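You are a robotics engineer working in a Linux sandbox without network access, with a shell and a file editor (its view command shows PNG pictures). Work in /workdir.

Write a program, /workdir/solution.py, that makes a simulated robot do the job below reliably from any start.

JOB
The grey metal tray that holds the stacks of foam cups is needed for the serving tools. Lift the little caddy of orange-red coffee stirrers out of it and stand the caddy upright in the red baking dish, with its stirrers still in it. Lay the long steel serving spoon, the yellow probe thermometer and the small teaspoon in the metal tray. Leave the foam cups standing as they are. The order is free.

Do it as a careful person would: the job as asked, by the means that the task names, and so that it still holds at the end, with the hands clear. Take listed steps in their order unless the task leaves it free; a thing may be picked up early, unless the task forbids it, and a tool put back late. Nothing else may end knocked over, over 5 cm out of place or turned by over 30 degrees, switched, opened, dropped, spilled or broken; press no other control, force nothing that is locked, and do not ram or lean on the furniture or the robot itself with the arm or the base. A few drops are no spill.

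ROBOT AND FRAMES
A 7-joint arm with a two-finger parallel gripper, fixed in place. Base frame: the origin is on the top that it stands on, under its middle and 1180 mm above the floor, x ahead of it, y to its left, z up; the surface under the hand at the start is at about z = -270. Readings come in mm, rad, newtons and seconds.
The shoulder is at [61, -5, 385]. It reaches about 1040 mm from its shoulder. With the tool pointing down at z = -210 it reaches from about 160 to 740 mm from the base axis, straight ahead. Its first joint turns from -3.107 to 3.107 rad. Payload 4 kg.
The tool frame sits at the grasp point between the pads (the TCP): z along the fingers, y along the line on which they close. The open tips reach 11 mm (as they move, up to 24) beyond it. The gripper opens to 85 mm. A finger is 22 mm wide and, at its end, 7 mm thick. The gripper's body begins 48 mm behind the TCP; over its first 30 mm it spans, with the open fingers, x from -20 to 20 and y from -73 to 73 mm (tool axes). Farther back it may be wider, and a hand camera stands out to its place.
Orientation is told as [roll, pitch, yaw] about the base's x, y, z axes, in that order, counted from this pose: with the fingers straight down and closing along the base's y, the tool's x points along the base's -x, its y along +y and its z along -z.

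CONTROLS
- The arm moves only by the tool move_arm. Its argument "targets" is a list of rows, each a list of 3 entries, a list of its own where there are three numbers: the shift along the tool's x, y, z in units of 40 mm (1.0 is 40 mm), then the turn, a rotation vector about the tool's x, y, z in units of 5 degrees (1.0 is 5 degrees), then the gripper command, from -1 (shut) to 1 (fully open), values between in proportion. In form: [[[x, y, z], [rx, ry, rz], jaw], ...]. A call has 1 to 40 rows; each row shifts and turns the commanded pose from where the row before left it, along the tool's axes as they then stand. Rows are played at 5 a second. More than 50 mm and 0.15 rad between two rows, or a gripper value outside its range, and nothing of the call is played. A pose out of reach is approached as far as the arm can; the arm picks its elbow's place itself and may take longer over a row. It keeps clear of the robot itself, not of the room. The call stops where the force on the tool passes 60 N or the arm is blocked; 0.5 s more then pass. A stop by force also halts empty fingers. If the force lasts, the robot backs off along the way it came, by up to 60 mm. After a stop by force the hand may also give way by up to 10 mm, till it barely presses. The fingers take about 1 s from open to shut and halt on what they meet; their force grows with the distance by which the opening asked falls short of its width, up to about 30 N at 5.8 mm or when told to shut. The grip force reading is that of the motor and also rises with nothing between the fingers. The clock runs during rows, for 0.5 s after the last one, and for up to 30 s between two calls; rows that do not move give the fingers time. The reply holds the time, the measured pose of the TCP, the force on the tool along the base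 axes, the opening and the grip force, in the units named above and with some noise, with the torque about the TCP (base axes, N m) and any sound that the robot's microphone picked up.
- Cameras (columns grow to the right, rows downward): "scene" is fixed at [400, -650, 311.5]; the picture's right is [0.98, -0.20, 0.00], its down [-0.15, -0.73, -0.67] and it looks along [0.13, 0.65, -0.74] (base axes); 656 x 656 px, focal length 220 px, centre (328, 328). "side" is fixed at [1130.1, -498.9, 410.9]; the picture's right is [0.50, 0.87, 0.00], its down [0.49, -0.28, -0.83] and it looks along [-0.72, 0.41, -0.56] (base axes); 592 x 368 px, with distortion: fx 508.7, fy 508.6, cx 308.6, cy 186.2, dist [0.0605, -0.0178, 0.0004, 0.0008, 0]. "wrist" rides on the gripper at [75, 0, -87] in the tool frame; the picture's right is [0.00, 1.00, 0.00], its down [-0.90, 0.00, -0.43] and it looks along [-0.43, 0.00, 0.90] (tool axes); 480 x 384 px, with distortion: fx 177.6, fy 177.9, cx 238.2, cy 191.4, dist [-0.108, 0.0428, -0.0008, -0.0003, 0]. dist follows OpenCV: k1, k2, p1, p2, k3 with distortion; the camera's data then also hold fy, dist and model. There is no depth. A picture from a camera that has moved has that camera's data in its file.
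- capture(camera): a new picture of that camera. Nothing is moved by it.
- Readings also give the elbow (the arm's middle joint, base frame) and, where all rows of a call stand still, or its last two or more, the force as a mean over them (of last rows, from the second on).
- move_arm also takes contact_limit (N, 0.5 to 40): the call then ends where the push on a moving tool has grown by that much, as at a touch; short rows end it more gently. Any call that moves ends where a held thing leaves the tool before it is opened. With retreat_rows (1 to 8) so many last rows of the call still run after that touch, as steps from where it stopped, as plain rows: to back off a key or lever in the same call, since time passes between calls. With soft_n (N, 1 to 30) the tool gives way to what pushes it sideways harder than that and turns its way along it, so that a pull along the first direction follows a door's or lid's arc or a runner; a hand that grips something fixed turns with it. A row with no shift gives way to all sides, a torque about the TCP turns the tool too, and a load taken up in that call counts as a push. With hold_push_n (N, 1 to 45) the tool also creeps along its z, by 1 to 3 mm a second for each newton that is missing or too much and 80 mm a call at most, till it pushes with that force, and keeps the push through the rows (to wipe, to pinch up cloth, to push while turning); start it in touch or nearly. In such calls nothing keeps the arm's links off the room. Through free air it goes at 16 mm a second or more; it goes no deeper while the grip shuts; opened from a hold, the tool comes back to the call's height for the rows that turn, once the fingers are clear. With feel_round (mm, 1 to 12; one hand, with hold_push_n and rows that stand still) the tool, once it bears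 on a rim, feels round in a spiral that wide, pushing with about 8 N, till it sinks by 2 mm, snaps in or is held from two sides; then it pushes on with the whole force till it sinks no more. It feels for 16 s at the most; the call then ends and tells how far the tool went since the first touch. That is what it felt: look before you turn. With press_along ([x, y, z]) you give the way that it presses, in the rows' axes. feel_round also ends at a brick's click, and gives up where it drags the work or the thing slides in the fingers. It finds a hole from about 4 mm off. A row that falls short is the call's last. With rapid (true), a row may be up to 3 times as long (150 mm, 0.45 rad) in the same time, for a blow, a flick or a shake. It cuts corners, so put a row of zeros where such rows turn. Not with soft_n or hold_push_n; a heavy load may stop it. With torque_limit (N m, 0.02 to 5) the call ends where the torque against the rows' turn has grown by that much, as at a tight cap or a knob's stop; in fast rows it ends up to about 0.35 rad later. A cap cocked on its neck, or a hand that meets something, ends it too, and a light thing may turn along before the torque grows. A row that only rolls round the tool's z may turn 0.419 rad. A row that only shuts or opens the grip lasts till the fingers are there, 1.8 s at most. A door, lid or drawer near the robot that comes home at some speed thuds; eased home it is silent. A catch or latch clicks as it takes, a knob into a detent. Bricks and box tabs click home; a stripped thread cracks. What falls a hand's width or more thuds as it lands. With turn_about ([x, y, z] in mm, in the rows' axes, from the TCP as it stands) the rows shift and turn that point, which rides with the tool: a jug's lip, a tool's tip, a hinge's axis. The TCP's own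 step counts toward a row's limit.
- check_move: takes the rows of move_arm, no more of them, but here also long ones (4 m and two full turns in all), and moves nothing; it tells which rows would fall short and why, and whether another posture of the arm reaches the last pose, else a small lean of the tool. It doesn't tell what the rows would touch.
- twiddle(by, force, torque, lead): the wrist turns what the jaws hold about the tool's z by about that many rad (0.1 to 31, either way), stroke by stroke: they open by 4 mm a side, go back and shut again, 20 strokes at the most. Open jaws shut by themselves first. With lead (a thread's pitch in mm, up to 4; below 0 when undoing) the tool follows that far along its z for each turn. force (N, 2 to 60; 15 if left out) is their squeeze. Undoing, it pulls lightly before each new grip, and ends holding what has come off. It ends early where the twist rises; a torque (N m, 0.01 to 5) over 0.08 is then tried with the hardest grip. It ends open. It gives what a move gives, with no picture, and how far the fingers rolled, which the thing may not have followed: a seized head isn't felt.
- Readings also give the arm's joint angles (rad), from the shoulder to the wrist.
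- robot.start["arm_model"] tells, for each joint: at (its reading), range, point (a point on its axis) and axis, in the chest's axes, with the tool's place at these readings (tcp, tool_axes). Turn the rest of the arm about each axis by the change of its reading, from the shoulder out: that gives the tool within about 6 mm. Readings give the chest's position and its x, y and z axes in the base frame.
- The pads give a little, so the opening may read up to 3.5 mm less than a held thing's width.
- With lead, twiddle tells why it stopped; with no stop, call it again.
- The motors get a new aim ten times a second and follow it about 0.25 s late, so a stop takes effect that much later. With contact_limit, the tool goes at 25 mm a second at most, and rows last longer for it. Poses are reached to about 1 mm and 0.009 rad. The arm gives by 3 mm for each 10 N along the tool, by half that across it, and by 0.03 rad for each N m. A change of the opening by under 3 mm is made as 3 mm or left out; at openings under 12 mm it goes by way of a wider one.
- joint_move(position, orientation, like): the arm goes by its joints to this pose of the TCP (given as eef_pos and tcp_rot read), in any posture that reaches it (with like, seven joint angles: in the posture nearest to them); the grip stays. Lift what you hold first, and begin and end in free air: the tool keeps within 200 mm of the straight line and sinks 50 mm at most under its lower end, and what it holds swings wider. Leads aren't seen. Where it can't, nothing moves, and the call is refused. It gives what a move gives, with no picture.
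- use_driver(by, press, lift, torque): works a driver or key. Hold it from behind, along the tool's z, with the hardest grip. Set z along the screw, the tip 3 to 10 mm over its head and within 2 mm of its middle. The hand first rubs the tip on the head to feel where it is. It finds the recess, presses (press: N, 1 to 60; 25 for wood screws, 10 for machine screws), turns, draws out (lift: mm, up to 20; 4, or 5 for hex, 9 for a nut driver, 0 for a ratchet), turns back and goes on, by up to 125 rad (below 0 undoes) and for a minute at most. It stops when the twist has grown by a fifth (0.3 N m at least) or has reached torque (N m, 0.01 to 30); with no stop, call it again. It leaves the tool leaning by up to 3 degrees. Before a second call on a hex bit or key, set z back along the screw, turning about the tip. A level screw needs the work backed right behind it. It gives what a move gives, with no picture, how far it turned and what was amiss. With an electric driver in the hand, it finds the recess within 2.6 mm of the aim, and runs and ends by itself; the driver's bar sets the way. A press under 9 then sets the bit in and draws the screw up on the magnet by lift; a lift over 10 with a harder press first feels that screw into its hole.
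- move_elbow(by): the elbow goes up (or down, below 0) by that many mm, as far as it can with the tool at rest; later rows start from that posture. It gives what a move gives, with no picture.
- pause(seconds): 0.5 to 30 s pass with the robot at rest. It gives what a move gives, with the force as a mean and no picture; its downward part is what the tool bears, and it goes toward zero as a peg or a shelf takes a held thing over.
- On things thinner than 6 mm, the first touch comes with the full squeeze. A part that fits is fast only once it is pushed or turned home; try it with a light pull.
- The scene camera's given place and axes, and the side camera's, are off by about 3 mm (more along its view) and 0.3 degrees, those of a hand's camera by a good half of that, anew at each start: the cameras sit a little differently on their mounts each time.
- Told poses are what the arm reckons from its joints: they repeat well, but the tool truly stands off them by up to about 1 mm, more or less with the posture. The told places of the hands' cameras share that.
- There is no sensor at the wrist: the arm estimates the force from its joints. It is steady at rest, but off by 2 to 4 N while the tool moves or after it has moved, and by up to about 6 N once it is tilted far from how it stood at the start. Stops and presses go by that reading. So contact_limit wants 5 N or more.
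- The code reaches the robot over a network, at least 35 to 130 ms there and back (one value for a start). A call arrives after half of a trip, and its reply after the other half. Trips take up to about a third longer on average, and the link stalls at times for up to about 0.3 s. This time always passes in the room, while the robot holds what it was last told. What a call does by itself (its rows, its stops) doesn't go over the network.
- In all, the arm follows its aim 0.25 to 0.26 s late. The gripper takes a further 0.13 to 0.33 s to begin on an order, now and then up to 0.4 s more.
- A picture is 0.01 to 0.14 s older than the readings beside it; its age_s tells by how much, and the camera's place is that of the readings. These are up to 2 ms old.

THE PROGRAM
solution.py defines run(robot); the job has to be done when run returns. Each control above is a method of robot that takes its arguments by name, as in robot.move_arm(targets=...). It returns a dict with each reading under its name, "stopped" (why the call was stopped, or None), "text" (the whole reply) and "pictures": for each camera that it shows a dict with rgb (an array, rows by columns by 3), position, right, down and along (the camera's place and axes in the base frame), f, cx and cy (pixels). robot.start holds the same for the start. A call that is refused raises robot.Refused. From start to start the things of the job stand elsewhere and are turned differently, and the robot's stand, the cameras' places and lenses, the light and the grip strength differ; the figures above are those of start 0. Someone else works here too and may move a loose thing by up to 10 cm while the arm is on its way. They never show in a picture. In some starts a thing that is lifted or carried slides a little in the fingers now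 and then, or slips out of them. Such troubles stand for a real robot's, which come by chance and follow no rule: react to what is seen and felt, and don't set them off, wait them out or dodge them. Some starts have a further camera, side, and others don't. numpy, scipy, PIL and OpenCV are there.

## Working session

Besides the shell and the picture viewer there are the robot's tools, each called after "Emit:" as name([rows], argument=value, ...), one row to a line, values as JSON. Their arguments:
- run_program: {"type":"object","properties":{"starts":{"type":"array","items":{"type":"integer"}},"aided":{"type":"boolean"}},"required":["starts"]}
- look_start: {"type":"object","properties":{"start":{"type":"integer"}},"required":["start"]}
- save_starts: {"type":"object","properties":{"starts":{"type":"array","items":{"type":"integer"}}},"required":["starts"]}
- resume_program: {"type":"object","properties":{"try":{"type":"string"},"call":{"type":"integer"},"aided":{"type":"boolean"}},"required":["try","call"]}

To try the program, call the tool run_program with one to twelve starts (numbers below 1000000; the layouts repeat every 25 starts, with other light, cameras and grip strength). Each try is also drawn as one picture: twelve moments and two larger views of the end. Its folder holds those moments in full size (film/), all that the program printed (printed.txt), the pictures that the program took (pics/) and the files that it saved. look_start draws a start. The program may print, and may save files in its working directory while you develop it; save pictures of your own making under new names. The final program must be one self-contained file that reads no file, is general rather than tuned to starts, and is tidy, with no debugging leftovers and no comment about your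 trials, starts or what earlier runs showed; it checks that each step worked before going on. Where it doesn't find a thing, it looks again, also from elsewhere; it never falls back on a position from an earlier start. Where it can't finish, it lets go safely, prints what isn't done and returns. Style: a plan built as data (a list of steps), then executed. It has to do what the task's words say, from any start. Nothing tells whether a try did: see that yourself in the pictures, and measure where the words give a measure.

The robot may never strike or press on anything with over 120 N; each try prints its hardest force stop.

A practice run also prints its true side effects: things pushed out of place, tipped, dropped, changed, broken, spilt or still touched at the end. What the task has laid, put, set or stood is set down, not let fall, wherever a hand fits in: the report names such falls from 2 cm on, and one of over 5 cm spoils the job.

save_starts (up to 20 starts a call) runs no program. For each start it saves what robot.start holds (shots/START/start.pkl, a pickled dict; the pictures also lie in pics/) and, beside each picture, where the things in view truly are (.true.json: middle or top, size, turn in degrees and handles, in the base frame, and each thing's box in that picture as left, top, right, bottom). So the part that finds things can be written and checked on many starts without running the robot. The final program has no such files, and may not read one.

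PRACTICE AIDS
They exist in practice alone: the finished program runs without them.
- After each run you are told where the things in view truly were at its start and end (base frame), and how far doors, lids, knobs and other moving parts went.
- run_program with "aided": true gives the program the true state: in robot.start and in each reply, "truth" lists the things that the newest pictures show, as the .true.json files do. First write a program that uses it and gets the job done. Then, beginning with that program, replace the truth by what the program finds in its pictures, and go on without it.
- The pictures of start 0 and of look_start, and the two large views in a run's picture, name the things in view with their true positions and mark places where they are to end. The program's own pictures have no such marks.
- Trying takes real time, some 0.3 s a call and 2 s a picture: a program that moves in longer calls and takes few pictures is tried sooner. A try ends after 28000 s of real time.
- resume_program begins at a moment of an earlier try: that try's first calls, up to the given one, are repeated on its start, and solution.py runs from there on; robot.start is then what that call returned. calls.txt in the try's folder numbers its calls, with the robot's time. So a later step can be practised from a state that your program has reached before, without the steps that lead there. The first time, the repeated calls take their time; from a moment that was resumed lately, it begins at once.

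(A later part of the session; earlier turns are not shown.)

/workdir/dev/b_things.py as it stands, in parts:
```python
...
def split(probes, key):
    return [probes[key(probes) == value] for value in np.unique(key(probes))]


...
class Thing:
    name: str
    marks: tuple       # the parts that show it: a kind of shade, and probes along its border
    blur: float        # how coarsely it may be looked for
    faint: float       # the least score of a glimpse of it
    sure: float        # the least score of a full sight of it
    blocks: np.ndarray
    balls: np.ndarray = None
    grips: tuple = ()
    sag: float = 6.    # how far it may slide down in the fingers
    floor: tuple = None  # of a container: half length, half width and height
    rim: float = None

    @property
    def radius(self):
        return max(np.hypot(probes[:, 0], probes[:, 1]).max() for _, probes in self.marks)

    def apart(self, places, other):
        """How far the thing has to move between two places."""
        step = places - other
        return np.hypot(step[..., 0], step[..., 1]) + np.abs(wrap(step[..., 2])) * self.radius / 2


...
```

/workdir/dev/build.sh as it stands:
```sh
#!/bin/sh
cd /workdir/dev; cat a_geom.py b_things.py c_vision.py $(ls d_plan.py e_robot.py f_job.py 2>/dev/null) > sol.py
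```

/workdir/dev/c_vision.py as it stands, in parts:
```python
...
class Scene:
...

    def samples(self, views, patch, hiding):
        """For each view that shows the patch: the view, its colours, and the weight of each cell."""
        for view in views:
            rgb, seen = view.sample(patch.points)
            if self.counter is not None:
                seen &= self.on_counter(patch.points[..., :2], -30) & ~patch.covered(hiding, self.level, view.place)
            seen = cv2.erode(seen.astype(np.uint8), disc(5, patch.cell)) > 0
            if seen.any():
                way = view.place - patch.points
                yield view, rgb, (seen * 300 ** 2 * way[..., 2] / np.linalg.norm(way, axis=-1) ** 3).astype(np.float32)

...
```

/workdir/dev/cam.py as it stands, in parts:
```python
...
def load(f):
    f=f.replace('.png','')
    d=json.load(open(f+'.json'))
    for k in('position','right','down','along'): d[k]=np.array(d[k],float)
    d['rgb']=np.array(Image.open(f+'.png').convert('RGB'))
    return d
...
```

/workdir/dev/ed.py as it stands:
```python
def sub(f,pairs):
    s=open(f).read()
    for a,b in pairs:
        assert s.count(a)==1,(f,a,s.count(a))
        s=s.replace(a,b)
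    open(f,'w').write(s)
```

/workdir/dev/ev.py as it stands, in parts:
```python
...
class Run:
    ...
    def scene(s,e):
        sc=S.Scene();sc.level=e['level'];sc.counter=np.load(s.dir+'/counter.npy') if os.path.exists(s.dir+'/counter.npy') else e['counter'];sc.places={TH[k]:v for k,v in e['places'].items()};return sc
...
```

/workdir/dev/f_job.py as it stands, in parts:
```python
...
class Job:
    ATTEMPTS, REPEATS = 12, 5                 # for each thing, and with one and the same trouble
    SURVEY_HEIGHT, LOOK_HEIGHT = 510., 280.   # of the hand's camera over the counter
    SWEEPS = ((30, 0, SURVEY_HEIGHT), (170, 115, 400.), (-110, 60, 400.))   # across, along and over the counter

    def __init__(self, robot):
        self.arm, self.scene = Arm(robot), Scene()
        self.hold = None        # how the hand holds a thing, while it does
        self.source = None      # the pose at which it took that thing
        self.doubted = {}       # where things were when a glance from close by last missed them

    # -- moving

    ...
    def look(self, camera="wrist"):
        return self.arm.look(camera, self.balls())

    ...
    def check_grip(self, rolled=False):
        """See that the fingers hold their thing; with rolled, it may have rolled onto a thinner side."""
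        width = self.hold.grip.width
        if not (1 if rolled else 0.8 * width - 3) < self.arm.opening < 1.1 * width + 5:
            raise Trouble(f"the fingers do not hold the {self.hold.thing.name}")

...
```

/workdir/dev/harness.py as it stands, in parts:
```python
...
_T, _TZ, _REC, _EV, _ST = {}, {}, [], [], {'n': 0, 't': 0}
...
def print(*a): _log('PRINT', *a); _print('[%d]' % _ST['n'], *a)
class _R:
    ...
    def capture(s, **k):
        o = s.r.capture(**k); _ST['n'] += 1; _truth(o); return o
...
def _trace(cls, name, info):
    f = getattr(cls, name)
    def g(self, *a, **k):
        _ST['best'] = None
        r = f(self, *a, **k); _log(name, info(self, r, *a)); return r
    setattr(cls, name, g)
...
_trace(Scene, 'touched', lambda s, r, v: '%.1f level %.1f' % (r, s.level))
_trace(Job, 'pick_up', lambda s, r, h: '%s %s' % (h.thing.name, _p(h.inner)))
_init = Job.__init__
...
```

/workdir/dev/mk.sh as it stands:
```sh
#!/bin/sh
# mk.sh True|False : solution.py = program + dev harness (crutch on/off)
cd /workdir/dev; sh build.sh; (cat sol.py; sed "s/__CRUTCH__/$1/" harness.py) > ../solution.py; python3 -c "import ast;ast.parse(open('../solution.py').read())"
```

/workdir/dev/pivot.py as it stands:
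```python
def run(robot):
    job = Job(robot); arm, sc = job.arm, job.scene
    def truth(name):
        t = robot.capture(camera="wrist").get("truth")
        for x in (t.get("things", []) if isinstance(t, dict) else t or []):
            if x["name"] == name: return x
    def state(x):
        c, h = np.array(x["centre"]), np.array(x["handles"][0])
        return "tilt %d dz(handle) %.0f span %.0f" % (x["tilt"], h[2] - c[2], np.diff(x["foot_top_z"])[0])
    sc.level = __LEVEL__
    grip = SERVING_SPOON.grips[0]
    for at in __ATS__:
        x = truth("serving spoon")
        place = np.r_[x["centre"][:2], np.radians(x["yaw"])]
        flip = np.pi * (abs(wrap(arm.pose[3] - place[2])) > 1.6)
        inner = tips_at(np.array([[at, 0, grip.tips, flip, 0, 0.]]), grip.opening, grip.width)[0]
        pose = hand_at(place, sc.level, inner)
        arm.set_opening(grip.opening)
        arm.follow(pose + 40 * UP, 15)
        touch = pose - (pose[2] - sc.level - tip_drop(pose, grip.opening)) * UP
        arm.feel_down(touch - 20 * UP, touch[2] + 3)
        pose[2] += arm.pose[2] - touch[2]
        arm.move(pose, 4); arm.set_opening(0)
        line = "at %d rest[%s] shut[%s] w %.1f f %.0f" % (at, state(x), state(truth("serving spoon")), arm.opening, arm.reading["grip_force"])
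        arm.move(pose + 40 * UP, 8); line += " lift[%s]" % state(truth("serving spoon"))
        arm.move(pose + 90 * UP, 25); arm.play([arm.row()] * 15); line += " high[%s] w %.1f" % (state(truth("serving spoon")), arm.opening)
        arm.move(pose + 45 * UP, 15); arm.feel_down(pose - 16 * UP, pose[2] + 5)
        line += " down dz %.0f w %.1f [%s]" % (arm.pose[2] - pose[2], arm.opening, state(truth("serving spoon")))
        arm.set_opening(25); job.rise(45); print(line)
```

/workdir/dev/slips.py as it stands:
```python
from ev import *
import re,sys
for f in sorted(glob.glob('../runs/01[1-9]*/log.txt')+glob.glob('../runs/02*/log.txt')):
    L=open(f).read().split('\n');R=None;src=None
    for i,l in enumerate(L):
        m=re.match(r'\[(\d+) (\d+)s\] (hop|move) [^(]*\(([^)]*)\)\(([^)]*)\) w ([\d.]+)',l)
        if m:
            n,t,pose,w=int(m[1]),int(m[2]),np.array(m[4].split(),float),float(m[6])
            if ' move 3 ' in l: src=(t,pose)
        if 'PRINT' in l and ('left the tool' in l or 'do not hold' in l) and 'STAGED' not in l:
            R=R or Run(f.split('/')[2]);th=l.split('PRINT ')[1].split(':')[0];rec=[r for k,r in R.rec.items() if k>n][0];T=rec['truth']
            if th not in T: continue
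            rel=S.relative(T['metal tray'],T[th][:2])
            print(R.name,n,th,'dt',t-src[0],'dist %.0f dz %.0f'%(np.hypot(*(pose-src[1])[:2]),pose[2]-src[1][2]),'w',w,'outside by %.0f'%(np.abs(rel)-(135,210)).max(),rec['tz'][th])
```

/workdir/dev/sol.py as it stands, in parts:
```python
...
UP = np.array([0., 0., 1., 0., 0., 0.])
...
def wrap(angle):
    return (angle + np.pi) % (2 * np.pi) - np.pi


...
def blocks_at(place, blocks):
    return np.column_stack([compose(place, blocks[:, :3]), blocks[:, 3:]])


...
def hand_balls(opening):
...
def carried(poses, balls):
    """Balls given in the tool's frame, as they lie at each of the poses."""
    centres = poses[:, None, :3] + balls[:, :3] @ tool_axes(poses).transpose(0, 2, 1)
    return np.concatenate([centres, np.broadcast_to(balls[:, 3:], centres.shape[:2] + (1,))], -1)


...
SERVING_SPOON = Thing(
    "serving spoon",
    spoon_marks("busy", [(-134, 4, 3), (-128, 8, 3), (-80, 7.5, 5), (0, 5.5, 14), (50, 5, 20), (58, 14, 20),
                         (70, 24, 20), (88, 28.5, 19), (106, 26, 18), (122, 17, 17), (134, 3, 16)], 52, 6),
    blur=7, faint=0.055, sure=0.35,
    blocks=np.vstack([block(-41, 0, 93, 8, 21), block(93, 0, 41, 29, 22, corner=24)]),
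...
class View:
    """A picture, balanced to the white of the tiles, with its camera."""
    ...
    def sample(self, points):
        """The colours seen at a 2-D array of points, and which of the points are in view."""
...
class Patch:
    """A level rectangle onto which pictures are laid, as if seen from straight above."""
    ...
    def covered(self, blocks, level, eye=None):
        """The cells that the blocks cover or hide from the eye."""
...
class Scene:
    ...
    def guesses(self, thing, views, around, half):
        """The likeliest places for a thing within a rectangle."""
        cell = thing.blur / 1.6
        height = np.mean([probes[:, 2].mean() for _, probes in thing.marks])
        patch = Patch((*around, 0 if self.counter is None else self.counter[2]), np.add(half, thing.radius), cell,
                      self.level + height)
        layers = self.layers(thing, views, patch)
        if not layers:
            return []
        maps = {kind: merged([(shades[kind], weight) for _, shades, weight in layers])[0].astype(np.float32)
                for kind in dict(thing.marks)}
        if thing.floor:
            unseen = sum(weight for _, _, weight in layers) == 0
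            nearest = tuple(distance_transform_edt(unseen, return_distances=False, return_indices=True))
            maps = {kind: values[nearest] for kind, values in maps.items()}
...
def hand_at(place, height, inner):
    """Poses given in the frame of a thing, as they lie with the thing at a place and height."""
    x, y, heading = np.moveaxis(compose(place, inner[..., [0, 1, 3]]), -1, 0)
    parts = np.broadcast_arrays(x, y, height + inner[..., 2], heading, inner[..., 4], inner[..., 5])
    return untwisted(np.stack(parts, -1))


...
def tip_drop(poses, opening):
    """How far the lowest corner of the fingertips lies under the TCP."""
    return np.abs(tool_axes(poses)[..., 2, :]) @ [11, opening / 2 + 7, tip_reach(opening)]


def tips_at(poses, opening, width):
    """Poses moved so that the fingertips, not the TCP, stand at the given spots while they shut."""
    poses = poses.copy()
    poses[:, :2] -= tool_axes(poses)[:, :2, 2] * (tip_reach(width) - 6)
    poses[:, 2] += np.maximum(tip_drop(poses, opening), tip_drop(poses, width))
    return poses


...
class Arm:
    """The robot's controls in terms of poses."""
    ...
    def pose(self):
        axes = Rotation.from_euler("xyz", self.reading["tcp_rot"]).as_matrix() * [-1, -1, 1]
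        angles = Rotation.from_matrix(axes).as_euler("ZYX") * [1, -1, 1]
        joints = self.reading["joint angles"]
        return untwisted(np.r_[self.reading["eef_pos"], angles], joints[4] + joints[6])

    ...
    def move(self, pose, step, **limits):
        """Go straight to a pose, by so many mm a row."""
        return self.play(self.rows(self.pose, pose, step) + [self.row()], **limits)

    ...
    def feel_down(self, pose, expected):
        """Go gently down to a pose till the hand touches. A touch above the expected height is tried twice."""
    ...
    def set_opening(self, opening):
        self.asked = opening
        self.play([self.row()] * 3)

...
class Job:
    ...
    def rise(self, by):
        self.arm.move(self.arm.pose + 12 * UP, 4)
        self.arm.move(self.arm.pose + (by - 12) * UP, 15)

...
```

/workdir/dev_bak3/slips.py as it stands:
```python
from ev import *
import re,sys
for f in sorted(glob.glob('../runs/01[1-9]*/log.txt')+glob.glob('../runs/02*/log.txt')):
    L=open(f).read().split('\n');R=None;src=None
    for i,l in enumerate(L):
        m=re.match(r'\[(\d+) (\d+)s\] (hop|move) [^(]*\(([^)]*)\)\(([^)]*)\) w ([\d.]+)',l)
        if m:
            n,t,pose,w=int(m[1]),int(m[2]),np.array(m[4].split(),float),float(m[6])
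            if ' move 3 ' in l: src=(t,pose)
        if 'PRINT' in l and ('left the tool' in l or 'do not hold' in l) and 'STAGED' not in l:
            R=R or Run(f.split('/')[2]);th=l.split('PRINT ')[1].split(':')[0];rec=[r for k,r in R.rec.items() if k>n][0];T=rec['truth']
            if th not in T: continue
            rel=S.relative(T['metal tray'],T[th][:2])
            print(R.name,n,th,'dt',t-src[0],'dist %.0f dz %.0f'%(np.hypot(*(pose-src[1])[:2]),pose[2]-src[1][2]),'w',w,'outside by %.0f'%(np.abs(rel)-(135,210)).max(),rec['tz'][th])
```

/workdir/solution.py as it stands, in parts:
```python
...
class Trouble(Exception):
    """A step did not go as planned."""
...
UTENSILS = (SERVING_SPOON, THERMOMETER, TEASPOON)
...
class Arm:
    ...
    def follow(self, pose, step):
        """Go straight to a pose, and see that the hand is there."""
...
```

View /tmp/m.png

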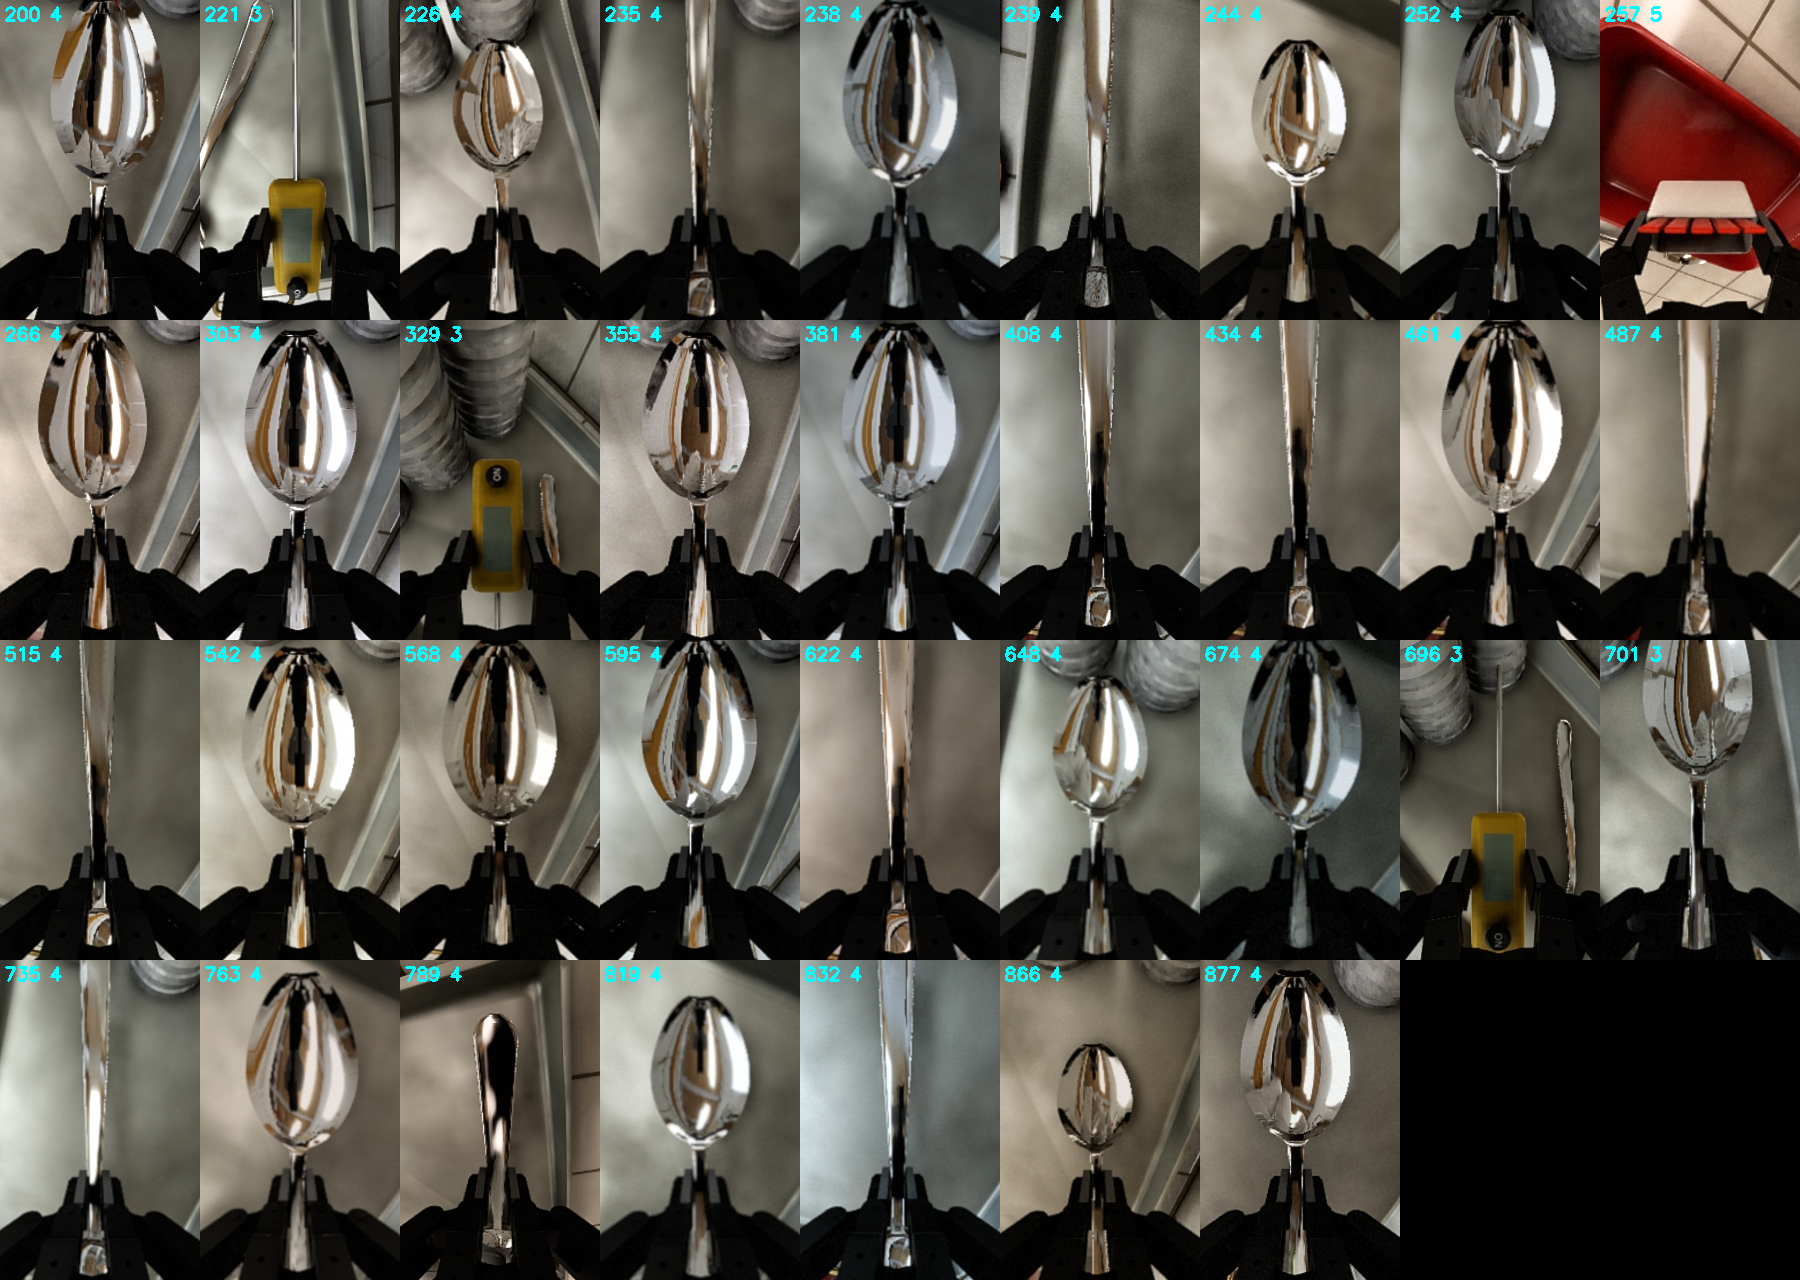

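```bash
cd /workdir && cat > /tmp/l.py <<'E'
import cv2,glob,sys,os,json,numpy as np
for run in ('016','022','023'):
  o=[]
  for d in sorted(glob.glob('/workdir/runs/%s_*'%run)):
    fs=sorted(glob.glob(d+'/pics/*.png'),key=lambda f:int(os.path.basename(f).split('_')[0]))
    got=[]
    for a,b in zip(fs,fs[1:]):
        if 'wrist' in a and 'scene' in b and not os.path.basename(a).startswith('000'):
            j=json.load(open(a[:-3]+'json')); got.append((j['position'][2],j))
    low=min(z for z,_ in got)
    got=[a for z,a in got if z<low+70]
    j=got[1]; o.append('%s:%.0f'%(d.split('start')[-1],25.5-np.degrees(np.arcsin(j['down'][2]))))
  print(' '.join(o))
E
python3 /tmp/l.py; cd dev; python3 slips.py 2>&1 | tail -20
```

```text
200:0 221:6 226:17 235:11 238:-0 239:6 244:0 252:0 257:-6 266:-0
303:0 329:34 355:6 381:0 408:0 434:0 461:-6 487:-6 515:0 542:-0 568:-6 595:0
622:0 648:12 674:-6 696:29 701:6 735:11 763:-0 789:-6 819:-0 832:-0 866:-0 877:0
012_start120 124 serving spoon dt 7 dist 1 dz 100 w 0.0 outside by 489 (-259.0, 14)
012_start76 131 teaspoon dt 1 dist 0 dz 36 w 0.0 outside by 204 (7.0, 5)
013_start121 81 serving spoon dt 6 dist 51 dz 41 w 0.0 outside by 356 (11.0, 0)
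013_start146 111 serving spoon dt 0 dist 0 dz 0 w 2.4 outside by 356 (11.0, 0)
013_start146 217 teaspoon dt 1 dist 1 dz 41 w 0.0 outside by 75 (7.0, 0)
014_start146 160 teaspoon dt 1 dist 1 dz 39 w 0.0 outside by 63 (7.0, 13)
014_start146 175 teaspoon dt 4 dist 59 dz 43 w 0.0 outside by 27 (7.0, 18)
014_start146 190 teaspoon dt 2 dist 0 dz 33 w 0.0 outside by 25 (7.0, 0)
014_start153 84 serving spoon dt 2 dist 0 dz 40 w 0.0 outside by 504 (-259.0, 3)
014_start153 130 probe thermometer dt 5 dist 0 dz 51 w 0.0 outside by 195 (-260.0, 0)
014_start153 174 teaspoon dt 5 dist 1 dz 54 w 0.0 outside by 123 (-263.0, 18)
014_start159 135 teaspoon dt 1 dist 2 dz 39 w 0.0 outside by 212 (-263.0, 13)
014_start159 150 teaspoon dt 6 dist 92 dz 41 w 0.0 outside by 147 (-263.0, 13)
014_start161 141 teaspoon dt 0 dist 0 dz 0 w 0.0 outside by 216 (-263.0, 5)
014_start164 125 probe thermometer dt 2 dist 1 dz 31 w 4.3 outside by 119 (-260.0, 0)
014_start171 66 serving spoon dt 2 dist 1 dz 40 w 2.4 outside by 302 (11.0, 17)
015_start180 90 serving spoon dt 6 dist 0 dz 99 w 0.0 outside by 392 (-259.0, 3)
015_start187 166 serving spoon dt 0 dist 0 dz 0 w 17.7 outside by 21 (-227.0, 20)
015_start187 232 serving spoon dt 2 dist 0 dz 40 w 0.0 outside by 16 (-225.0, 22)
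015_start187 299 probe thermometer dt 2 dist 1 dz 39 w 26.8 outside by 237 (-260.0, 0)
```

```bash
cd /workdir && cat dev/probe.py; cat > dev/probe2.py <<'E'


def run(robot):
    arm = Arm(robot); arm.asked = 0
    def truth(name):
        t = robot.capture(camera="wrist").get("truth")
        for x in (t.get("things", []) if isinstance(t, dict) else t or []):
            if x["name"] == name: return x
    for k in range(10):
        x = truth("serving spoon")
        print(arm.pose[:3].round(), arm.opening, arm.reading["contact_force"], x["centre"], x["tilt"], x["foot_top_z"], x.get("handles"), arm.reading.get("stopped"))
        if arm.pose[2] < -240: break
        arm.move(arm.pose - 6 * UP, 3, contact_limit=6)
E
cat dev/sol.py dev/probe2.py > solution.py
```

```text
def run(robot):
    s = robot.start
    print(s["t"], s["eef_pos"], s["tcp_rot"], s["contact_force"], s["opening"], s["stopped"])
    t = robot.capture(camera="wrist").get("truth")
    for x in (t.get("things", []) if isinstance(t, dict) else t or []):
        if x["name"] in ("serving spoon", "stirrer caddy"):
            print(x)
```

Emit:
resume_program(try="023_start866", call=95, aided=true)

```text
start 866: the program ran to its end; ended at 175 s after 20 calls; force stops 0; side effects: serving spoon is still touched; picture: runs/035_start866/film.png
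truly, at the start (base frame, mm): stirrer caddy middle [546.0, 6.0, -243.0], turned 45.0 degrees; dish top [368.0, 269.0, -265.0], turned 45.0 degrees; serving spoon middle [261.0, 433.0, -259.0], turned 71.0 degrees; galvanised cup tray top [525.0, -69.0, -267.0], turned 45.0 degrees; probe thermometer middle [741.0, 146.0, -260.0], turned -102.0 degrees; teaspoon middle [544.0, 175.0, -263.0], turned -41.0 degrees; baking dish middle [368.0, 269.0, -241.0], turned 45.0 degrees
truly, at the end (base frame, mm): stirrer caddy middle [378.0, 262.0, -242.0], turned 39.0 degrees; dish top [368.0, 269.0, -265.0], turned 45.0 degrees; serving spoon middle [422.0, -67.0, -255.0], turned -30.0 degrees; galvanised cup tray top [525.0, -69.0, -267.0], turned 45.0 degrees; probe thermometer middle [741.0, 146.0, -260.0], turned -102.0 degrees; teaspoon middle [544.0, 175.0, -263.0], turned -41.0 degrees; galvanised cup tray middle [525.0, -69.0, -245.0], turned 45.0 degrees; foam cup middle [568.0, -231.0, -221.0], turned 45.0 degrees; foam cup middle [568.0, -231.0, -205.0], turned 45.0 degrees; foam cup middle [621.0, -164.0, -221.0], turned 45.0 degrees; foam cup middle [621.0, -164.0, -205.0], turned 45.0 degrees; foam cup middle [568.0, -231.0, -188.0], turned 45.0 degrees; foam cup middle [621.0, -164.0, -188.0], turned 45.0 degrees; foam cup middle [568.0, -231.0, -172.0], turned 45.0 degrees; foam cup middle [621.0, -164.0, -172.0], turned 45.0 degrees; foam cup middle [568.0, -231.0, -155.0], turned 45.0 degrees
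[ 453.  -89. -188.] 8.0 [-0.8, -1.8, -0.2] [424.0, -72.0, -211.0] 22 [-272.0, -150.0] [[394.0, -54.0, -197.0]] None
[ 452.  -89. -194.] 8.0 [0.9, -0.3, -0.8] [424.0, -72.0, -217.0] 22 [-278.0, -156.0] [[394.0, -54.0, -203.0]] None
[ 452.  -89. -200.] 0.0 [-1.2, -2.2, 0.3] [422.0, -67.0, -255.0] 14 [-273.0, -236.0] [[389.0, -49.0, -255.0]] stopped in row 3: the held thing left the tool; the commanded pose is now the measured one
[ 452.  -89. -206.] 0.0 [0.0, -1.6, 1.0] [422.0, -67.0, -255.0] 14 [-273.0, -236.0] [[389.0, -49.0, -255.0]] None
[ 452.  -89. -212.] 0.0 [1.4, -1.7, 0.2] [422.0, -67.0, -255.0] 14 [-273.0, -236.0] [[389.0, -49.0, -255.0]] None
[ 452.  -89. -218.] 0.0 [-0.2, -0.7, 0.3] [422.0, -67.0, -255.0] 14 [-273.0, -236.0] [[389.0, -49.0, -255.0]] None
[ 452.  -89. -221.] 0.0 [0.0, -0.2, 1.3] [422.0, -67.0, -255.0] 14 [-273.0, -236.0] [[389.0, -49.0, -255.0]] stopped in row 3: the force on the tool changed by as much as was asked; the commanded pose now lies on the row's line, as far along as the tool got
[ 452.  -89. -221.] 0.0 [-0.5, -0.4, 1.1] [422.0, -67.0, -255.0] 14 [-273.0, -236.0] [[389.0, -49.0, -255.0]] stopped in row 3: the force on the tool changed by as much as was asked; the commanded pose now lies on the row's line, as far along as the tool got
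[ 452.  -89. -221.] 0.0 [-0.1, -0.5, 1.8] [422.0, -67.0, -255.0] 14 [-273.0, -236.0] [[389.0, -49.0, -255.0]] stopped in row 3: the force on the tool changed by as much as was asked; the commanded pose now lies on the row's line, as far along as the tool got
[ 452.  -89. -221.] 0.0 [0.1, -1.1, 2.8] [422.0, -67.0, -255.0] 14 [-273.0, -236.0] [[390.0, -49.0, -255.0]] stopped in row 3: the force on the tool changed by as much as was asked; the commanded pose now lies on the row's line, as far along as the tool got
```

```bash
cd /workdir && cp final_v2.py solution.py
```

```text
(no output)
```

```bash
cd /workdir && cat > dev/pivot3.py <<'E'


def run(robot):
    import pickle
    job = Job(robot); arm, sc = job.arm, job.scene
    rec = []
    def shot(name):
        r = robot.capture(camera="wrist"); t = r.get("truth")
        for x in (t.get("things", []) if isinstance(t, dict) else t or []):
            if x["name"] == name: return x, dict(pic=r["pictures"]["wrist"], pose=arm.pose, opening=arm.opening, truth=x)
        return None, None
    def pitch(x):
        h = np.subtract(x["handles"][0], x["centre"]); return h[2]
    sc.level = __LEVEL__
    grip = SERVING_SPOON.grips[0]
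    out = []
    home = None
    for at in __ATS__:
        x, _ = shot("serving spoon")
        if x is None: break
        place = np.r_[x["centre"][:2], np.radians(x["yaw"])]
        flip = np.pi * (abs(wrap(arm.pose[3] - place[2])) > 1.6)
        inner = tips_at(np.array([[at, 0, grip.tips, flip, 0, 0.]]), grip.opening, grip.width)[0]
        pose = hand_at(place, sc.level, inner)
        home = pose.copy() if home is None else home
        arm.set_opening(grip.opening)
        arm.move(pose + 40 * UP, 15)
        touch = pose - (pose[2] - sc.level - tip_drop(pose, grip.opening)) * UP
        arm.feel_down(touch - 20 * UP, touch[2] + 3)
        pose[2] += arm.pose[2] - touch[2]
        arm.move(pose, 4); arm.set_opening(0); w = arm.opening
        xa, a = shot("serving spoon")
        arm.move(pose + 40 * UP, 8); xb, b = shot("serving spoon")
        arm.move(pose + 70 * UP + [0, 0, 0, 0.5, 0, 0], 6); xc, c = shot("serving spoon"); w2 = arm.opening
        rec.append(dict(at=at, inner=inner, shots=[a, b, c]))
        back = hand_at(__PLACE__, sc.level, inner); back[2] = pose[2]
        arm.move(back + 30 * UP, 15)
        arm.feel_down(back - 16 * UP, back[2] + 5)
        if w2 < 1: out.append("%g:slip%d" % (at, b["opening"] > 1))
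        else: out.append("%g:%d/%d h%d d%d" % (at, xb["tilt"], xc["tilt"], pitch(xc) - pitch(xa), xc["centre"][2] - xa["centre"][2] - 70))
        arm.set_opening(25); job.rise(45)
    pickle.dump(rec, open("rec.pkl", "wb"))
    print(" | ".join(out))
E
sed -e 's/__LEVEL__/-270./; s/__ATS__/[15,22,28,34]*14/; s/__PLACE__/np.array([261,433,np.radians(71)])/' dev/pivot3.py | cat dev/sol.py - > solution.py
```

```text
(no output)
```

Emit:
resume_program(try="023_start866", call=81, aided=true)

```text
start 866: the program ran to its end; ended at 1461 s after 902 calls; force stops 0; side effects: none; picture: runs/036_start866/film.png
truly, at the start (base frame, mm): stirrer caddy middle [546.0, 6.0, -243.0], turned 45.0 degrees; dish top [368.0, 269.0, -265.0], turned 45.0 degrees; serving spoon middle [261.0, 433.0, -259.0], turned 71.0 degrees; galvanised cup tray top [525.0, -69.0, -267.0], turned 45.0 degrees; probe thermometer middle [741.0, 146.0, -260.0], turned -102.0 degrees; teaspoon middle [544.0, 175.0, -263.0], turned -41.0 degrees; baking dish middle [368.0, 269.0, -241.0], turned 45.0 degrees
truly, at the end (base frame, mm): stirrer caddy middle [374.0, 263.0, -242.0], turned 62.0 degrees; dish top [377.0, 263.0, -265.0], turned 46.0 degrees; serving spoon middle [261.0, 433.0, -259.0], turned 71.0 degrees; galvanised cup tray top [525.0, -69.0, -267.0], turned 45.0 degrees; probe thermometer middle [741.0, 146.0, -260.0], turned -102.0 degrees; teaspoon middle [544.0, 175.0, -263.0], turned -41.0 degrees; coffee stirrer middle [393.0, 280.0, -227.0], turned 62.0 degrees; coffee stirrer middle [387.0, 270.0, -227.0], turned 62.0 degrees; baking dish middle [377.0, 263.0, -241.0], turned 46.0 degrees; coffee stirrer middle [382.0, 259.0, -227.0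], turned 62.0 degrees; coffee stirrer middle [376.0, 249.0, -227.0], turned 62.0 degrees; coffee stirrer middle [370.0, 238.0, -227.0], turned 62.0 degrees; tea towel drawer middle [345.0, 398.0, -438.0], slid to 0.0 (shut 0.0, open 400.0)
truly, parts that move: tea towel drawer slides from 0 (shut) to 400 (open) mm: 0 at the start, 0 to 0 on the way, 0 at the end; serving spoon drawer slides from 0 (shut) to 400 (open) mm: 0 at the start, 0 to 0 on the way, 0 at the end
15:2/2 h0 d0 | 22:1/1 h0 d0 | 28:2/2 h1 d0 | 34:1/1 h1 d-1 | 15:2/2 h0 d0 | 22:3/3 h1 d0 | 28:slip0 | 34:7/3 h-1 d1 | 15:1/1 h1 d0 | 22:2/2 h1 d1 | 28:2/2 h1 d1 | 34:2/2 h1 d0 | 15:1/0 h0 d0 | 22:3/3 h1 d0 | 28:1/6 h-1 d-16 | 34:3/3 h0 d0 | 15:1/0 h0 d0 | 22:slip0 | 28:10/10 h-1 d0 | 34:4/4 h1 d-1 | 15:1/1 h1 d0 | 22:0/0 h1 d0 | 28:1/1 h1 d0 | 34:1/1 h0 d0 | 15:0/4 h3 d0 | 22:1/1 h0 d0 | 28:1/1 h1 d1 | 34:1/1 h0 d0 | 15:0/0 h0 d0 | 22:0/0 h1 d-1 | 28:1/2 h0 d0 | 34:2/2 h0 d1 | 15:2/1 h1 d0 | 22:2/2 h0 d0 | 28:4/2 h1 d0 | 34:5/4 h1 d2 | 15:16/16 h11 d-11 | 22:0/1 h1 d-1 | 28:1/1 h1 d1 | 34:0/0 h1 d0 | 15:1/1 h1 d1 | 22:3/3 h0 d0 | 28:2/2 h2 d1 | 34:1/1 h1 d0 | 15:2/2 h1 d1 | 22:6/5 h-1 d-1 | 28:1/1 h1 d0 | 34:2/1 h1 d0 | 15:1/1 h1 d0 | 22:2/2 h1 d0 | 28:3/3 h1 d0 | 34:2/4 h3 d3 | 15:3/3 h0 d0 | 22:3/3 h0 d0 | 28:3/3 h2 d-13 | 34:15/15 h10 d-4
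```

```bash
cd /workdir && cp final_v2.py solution.py
```

```text
(no output)
```

```bash
cd /workdir && ls runs/036_start866 && cat > dev/hang.py <<'E'
import pickle,sys,cv2,numpy as np
sys.path.insert(0,'/workdir/dev'); import sol as S
rec=pickle.load(open('/workdir/runs/036_start866/rec.pkl','rb'))
t=[]
for k in (0,7,18,36,55,14,54,35,45):
    r=rec[k]; col=[]
    for s in r['shots']:
        im=np.ascontiguousarray(np.asarray(s['pic']['rgb'])[:300,140:340,::-1]); cv2.putText(im,'%d t%d'%(k,s['truth']['tilt']),(4,20),0,.6,(255,255,0),2); col.append(im)
    t.append(np.vstack(col))
cv2.imwrite('/tmp/m.png',np.hstack(t))
E
rm -f /tmp/m.png; python3 dev/hang.py
```

```text
calls.txt
film
film.png
pics
printed.txt
rec.pkl
solution.py
```

View /tmp/m.png

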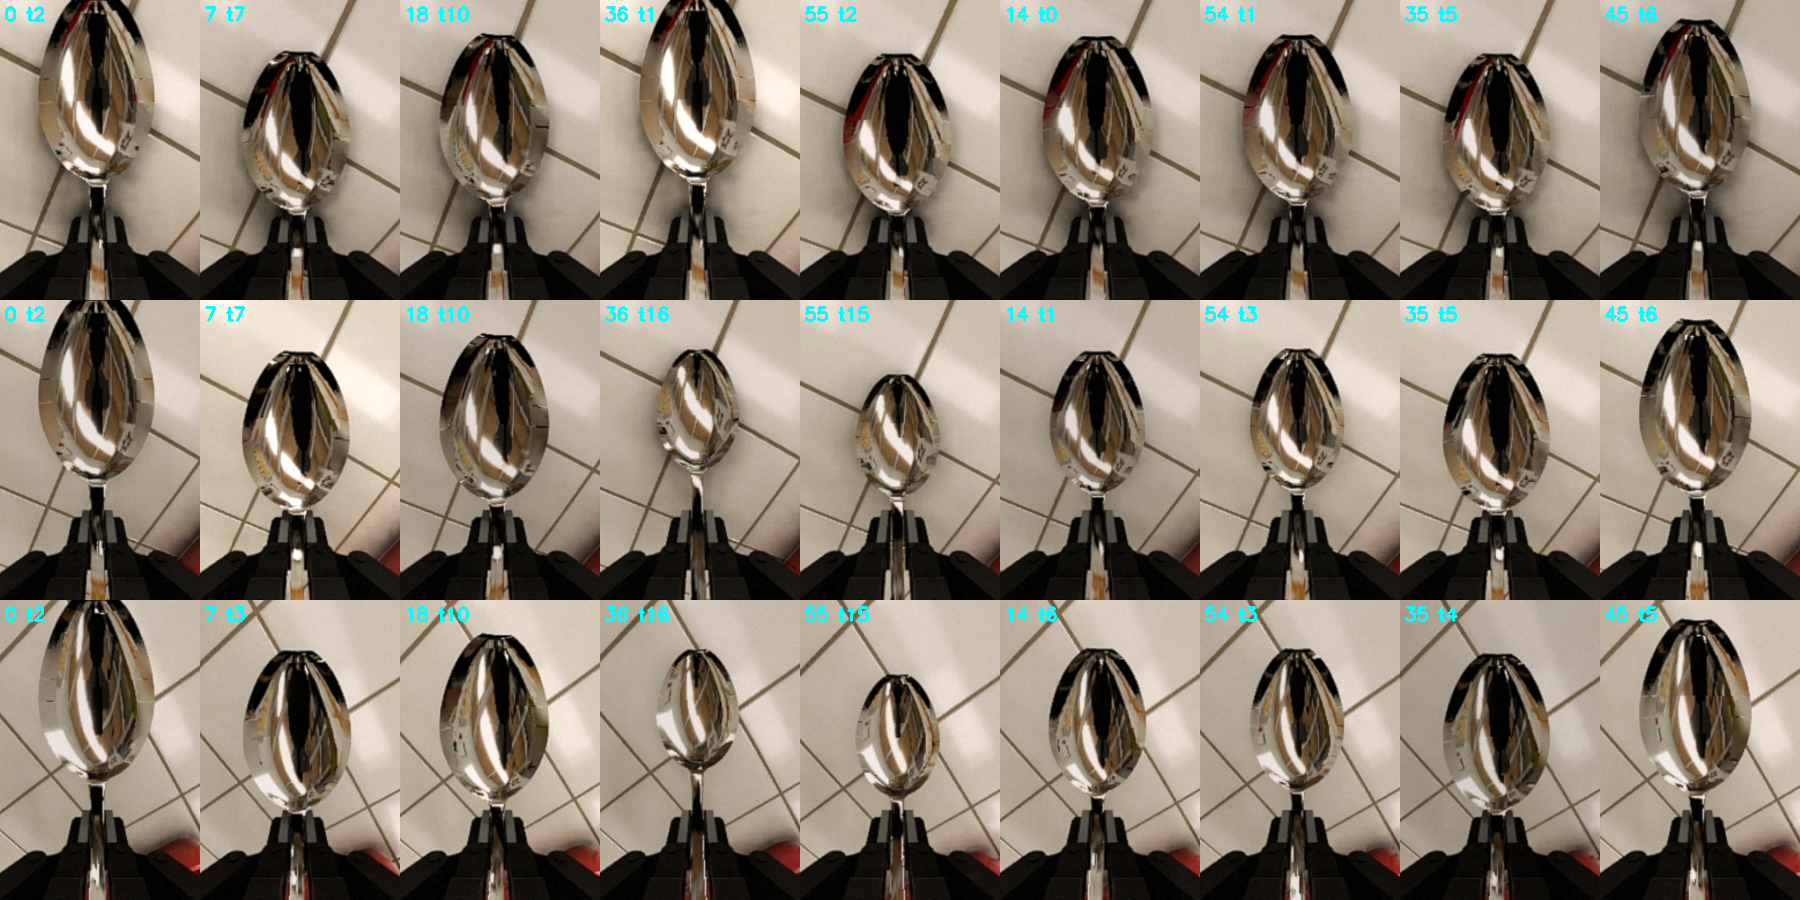

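```bash
cd /workdir && cat > dev/hang2.py <<'E'
import pickle,sys,cv2,numpy as np
sys.path.insert(0,'/workdir/dev'); import sol as S
from sol import *
def views(r,w):
    return [s and View(s['pic'],carried(s['pose'][None],hand_balls(w))[0]) for s in r['shots']]
def measures(thing,place,foot,A,B):
    patch=Patch(place,thing.radius,1,foot+12)
    (a,seen),(b,_)=A.sample(patch.points),B.sample(patch.points+B.place-A.place)
    part=seen&patch.covered(blocks_at(place,thing.blocks),foot,A.place)
    out=[]
    G=lambda x,s:cv2.GaussianBlur(x,(0,0),s)
    def grad(x,s):
        x=G(np.log(x+.15),s); return np.hypot(cv2.Scharr(x,-1,1,0),cv2.Scharr(x,-1,0,1))
    for f in (lambda x:x,lambda x:np.log(x+.15),lambda x:G(np.log(x+.15),1)-G(np.log(x+.15),5),lambda x:grad(x,1)):
        out.append(np.corrcoef(f(a)[part].ravel(),f(b)[part].ravel())[0,1])
    return np.array(out),part.sum()
if __name__=='__main__':
    rec=pickle.load(open('/workdir/runs/036_start866/rec.pkl','rb'))
    good=[]
    for k,r in enumerate(rec):
        A,B,C=views(r,11); ta,tb=r['shots'][0]['truth'],r['shots'][1]['truth']
        place=np.r_[ta['centre'][:2],np.radians(ta['yaw'])]
        m,n=measures(SERVING_SPOON,place,-270,A,B)
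        d=tb['centre'][2]-ta['centre'][2]-40; h=tb['handles'][0][2]-ta['handles'][0][2]-40-d
        if abs(d)>2 or abs(h)>2 or m[1]<.75: print(k,r['at'],'d',d,'h',h,m.round(2),n)
        else: good.append(m)
    print(np.percentile(good,[0,10,50],axis=0).round(2),len(good))
E
python3 dev/hang2.py
```

```text
6 28 d -40.0 h 1.0 [ 0.21  0.2  -0.11  0.04] 5498
14 28 d -14.0 h 1.0 [0.43 0.46 0.06 0.22] 5432
17 22 d -40.0 h 0.0 [0.31 0.3  0.13 0.14] 5622
36 15 d -12.0 h 11.0 [ 0.12  0.19 -0.03  0.1 ] 5598
54 28 d -14.0 h 2.0 [0.38 0.43 0.01 0.22] 5482
55 34 d -3.0 h 10.0 [ 0.28  0.29 -0.04  0.12] 5253
[[0.83 0.83 0.81 0.7 ]
 [0.87 0.87 0.86 0.76]
 [0.9  0.91 0.91 0.85]] 50
```

```bash
cd /workdir && cp -r dev dev_bak4 && cat dev/ed.py && cat dev/drop.py | head -50 && cd dev && python3 - <<'E'
from ed import sub
sub('c_vision.py',[('''    def samples(self, views, patch, hiding):
''','''    def likeness(self, thing, taken, lifted):
        """How alike, from -1 to 1, a held thing looks to the hand's camera as it was taken and as it hangs."""
        place, foot = self.places[thing], self.foot(thing)
        patch = Patch(place, thing.radius, 1, foot + 12)
        part, details = patch.covered(blocks_at(place, thing.blocks), foot, taken.place), []
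        for view in (taken, lifted):
            rgb, seen = view.sample(patch.points + view.place - taken.place)
            details.append(np.subtract(*[cv2.GaussianBlur(np.log(rgb + 0.15), (0, 0), blur) for blur in (1, 5)]))
            part &= seen
        return np.corrcoef([detail[part].ravel() for detail in details])[0, 1]

    def samples(self, views, patch, hiding):
''')])
sub('f_job.py',[('''        arm.set_opening(0)
        self.hold, self.source = hold, pose
        self.check_grip()
        arm.follow(pose + 40 * UP, 8)
        self.check_grip()
''','''        arm.set_opening(0)
        self.hold, self.source = hold, pose
        self.lift()

    def lift(self):
        """Lift what the fingers hold, and see that a utensil has not slid or tipped in them."""
        thing, fingers = self.hold.thing, hand_balls(self.hold.grip.width)
        self.check_grip()
        taken = thing in UTENSILS and self.slides[thing] < self.REGRIPS and self.arm.look("wrist", fingers)
        self.arm.follow(self.source + 40 * UP, 8)
        self.check_grip()
        if taken and self.scene.likeness(thing, taken, self.arm.look("wrist", fingers)) < 0.4:
            self.slides[thing] += 1
            raise Trouble(f"the {thing.name} has slid in the fingers")
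'''),
('''    ATTEMPTS, REPEATS = 12, 5                 # for each thing, and with one and the same trouble
''','''    ATTEMPTS, REPEATS, REGRIPS = 12, 5, 3     # for each thing, with one and the same trouble, and after a slide
'''),
('''        self.doubted = {}       # where things were when a glance from close by last missed them
''','''        self.doubted = {}       # where things were when a glance from close by last missed them
        self.slides = Counter()
''')])
sub('harness.py',[('''_trace(Job, 'pick_up',''','''_trace(Scene, 'likeness', lambda s, r, t, a, b: '%s %.2f tz %s' % (t.name, r, _TZ.get(t)))
_trace(Job, 'pick_up',''')])
E
sh mk.sh False && wc -l ../solution.py
```

```text
def sub(f,pairs):
    s=open(f).read()
    for a,b in pairs:
        assert s.count(a)==1,(f,a,s.count(a))
        s=s.replace(a,b)
    open(f,'w').write(s)

# ======================= DEV: staged drops at the rim =======================
_put, _dropped = Job.put_in, set()
def put_in(self, container, pose):
    th = self.hold.thing
    if th in UTENSILS and th not in _dropped:
        _dropped.add(th); rng = np.random.default_rng(int(abs(self.source[0]) * 1000))
        line = between(self.source, pose, 3, 0.05); tray = self.scene.places[TRAY]
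        out = np.array([(np.abs(relative(tray, self.hold.place(p)[:2])) - (135, 210)).max() for p in line])
        p = line[np.abs(out - rng.uniform(-25, 45)).argmin()].copy(); p[2] = pose[2] + 50
        if room(self.scene, p[None], self.hold.balls, hazards(self.scene, th))[0] > 3:
            self.go(p); self.arm.set_opening(self.hold.release); self.arm.set_opening(0)
            raise Trouble('STAGED DROP %s' % _f(relative(tray, self.hold.place(p)[:2])))
    return _put(self, container, pose)
Job.put_in = put_in
1572 ../solution.py
```

```bash
cd /workdir/dev && python3 - <<'E'
from ed import sub
sub('b_things.py',[('''    def apart(self, places, other):
''','''    @property
    def height(self):
        """The mean height of its marks."""
        return np.mean([probes[:, 2].mean() for _, probes in self.marks])

    def apart(self, places, other):
''')])
sub('c_vision.py',[('''        height = np.mean([probes[:, 2].mean() for _, probes in thing.marks])
''',''),('''                      self.level + height)
''','''                      self.level + thing.height)
'''),('Patch(place, thing.radius, 1, foot + 12)','Patch(place, thing.radius, 1, foot + thing.height)')])
sub('f_job.py',[('''and see that a utensil has not slid or tipped in them''','''and see that it has not slid or tipped in them'''),
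('''        taken = thing in UTENSILS and self.slides[thing] < self.REGRIPS and self.arm.look("wrist", fingers)
''','''        taken = self.arm.look("wrist", fingers)
'''),
('''        if taken and self.scene.likeness(thing, taken, self.arm.look("wrist", fingers)) < 0.4:
''','''        slid = self.scene.likeness(thing, taken, self.arm.look("wrist", fingers)) < 0.4
        if slid and self.slides[thing] < self.REGRIPS:
'''),
('''        self.slides = Counter()
''','''        self.slides = Counter() # how often each thing was put back after a slide
'''.replace('Counter() #','Counter()   #'))])
E
sh mk.sh False && sed -n '/^class Job/,/# -- moving/p' sol.py
```

```text
class Job:
    ATTEMPTS, REPEATS, REGRIPS = 12, 5, 3     # for each thing, with one and the same trouble, and after a slide
    SURVEY_HEIGHT, LOOK_HEIGHT = 510., 280.   # of the hand's camera over the counter
    SWEEPS = ((30, 0, SURVEY_HEIGHT), (170, 115, 400.), (-110, 60, 400.))   # across, along and over the counter

    def __init__(self, robot):
        self.arm, self.scene = Arm(robot), Scene()
        self.hold = None        # how the hand holds a thing, while it does
        self.source = None      # the pose at which it took that thing
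        self.doubted = {}       # where things were when a glance from close by last missed them
        self.slides = Counter()   # how often each thing was put back after a slide

    # -- moving
```

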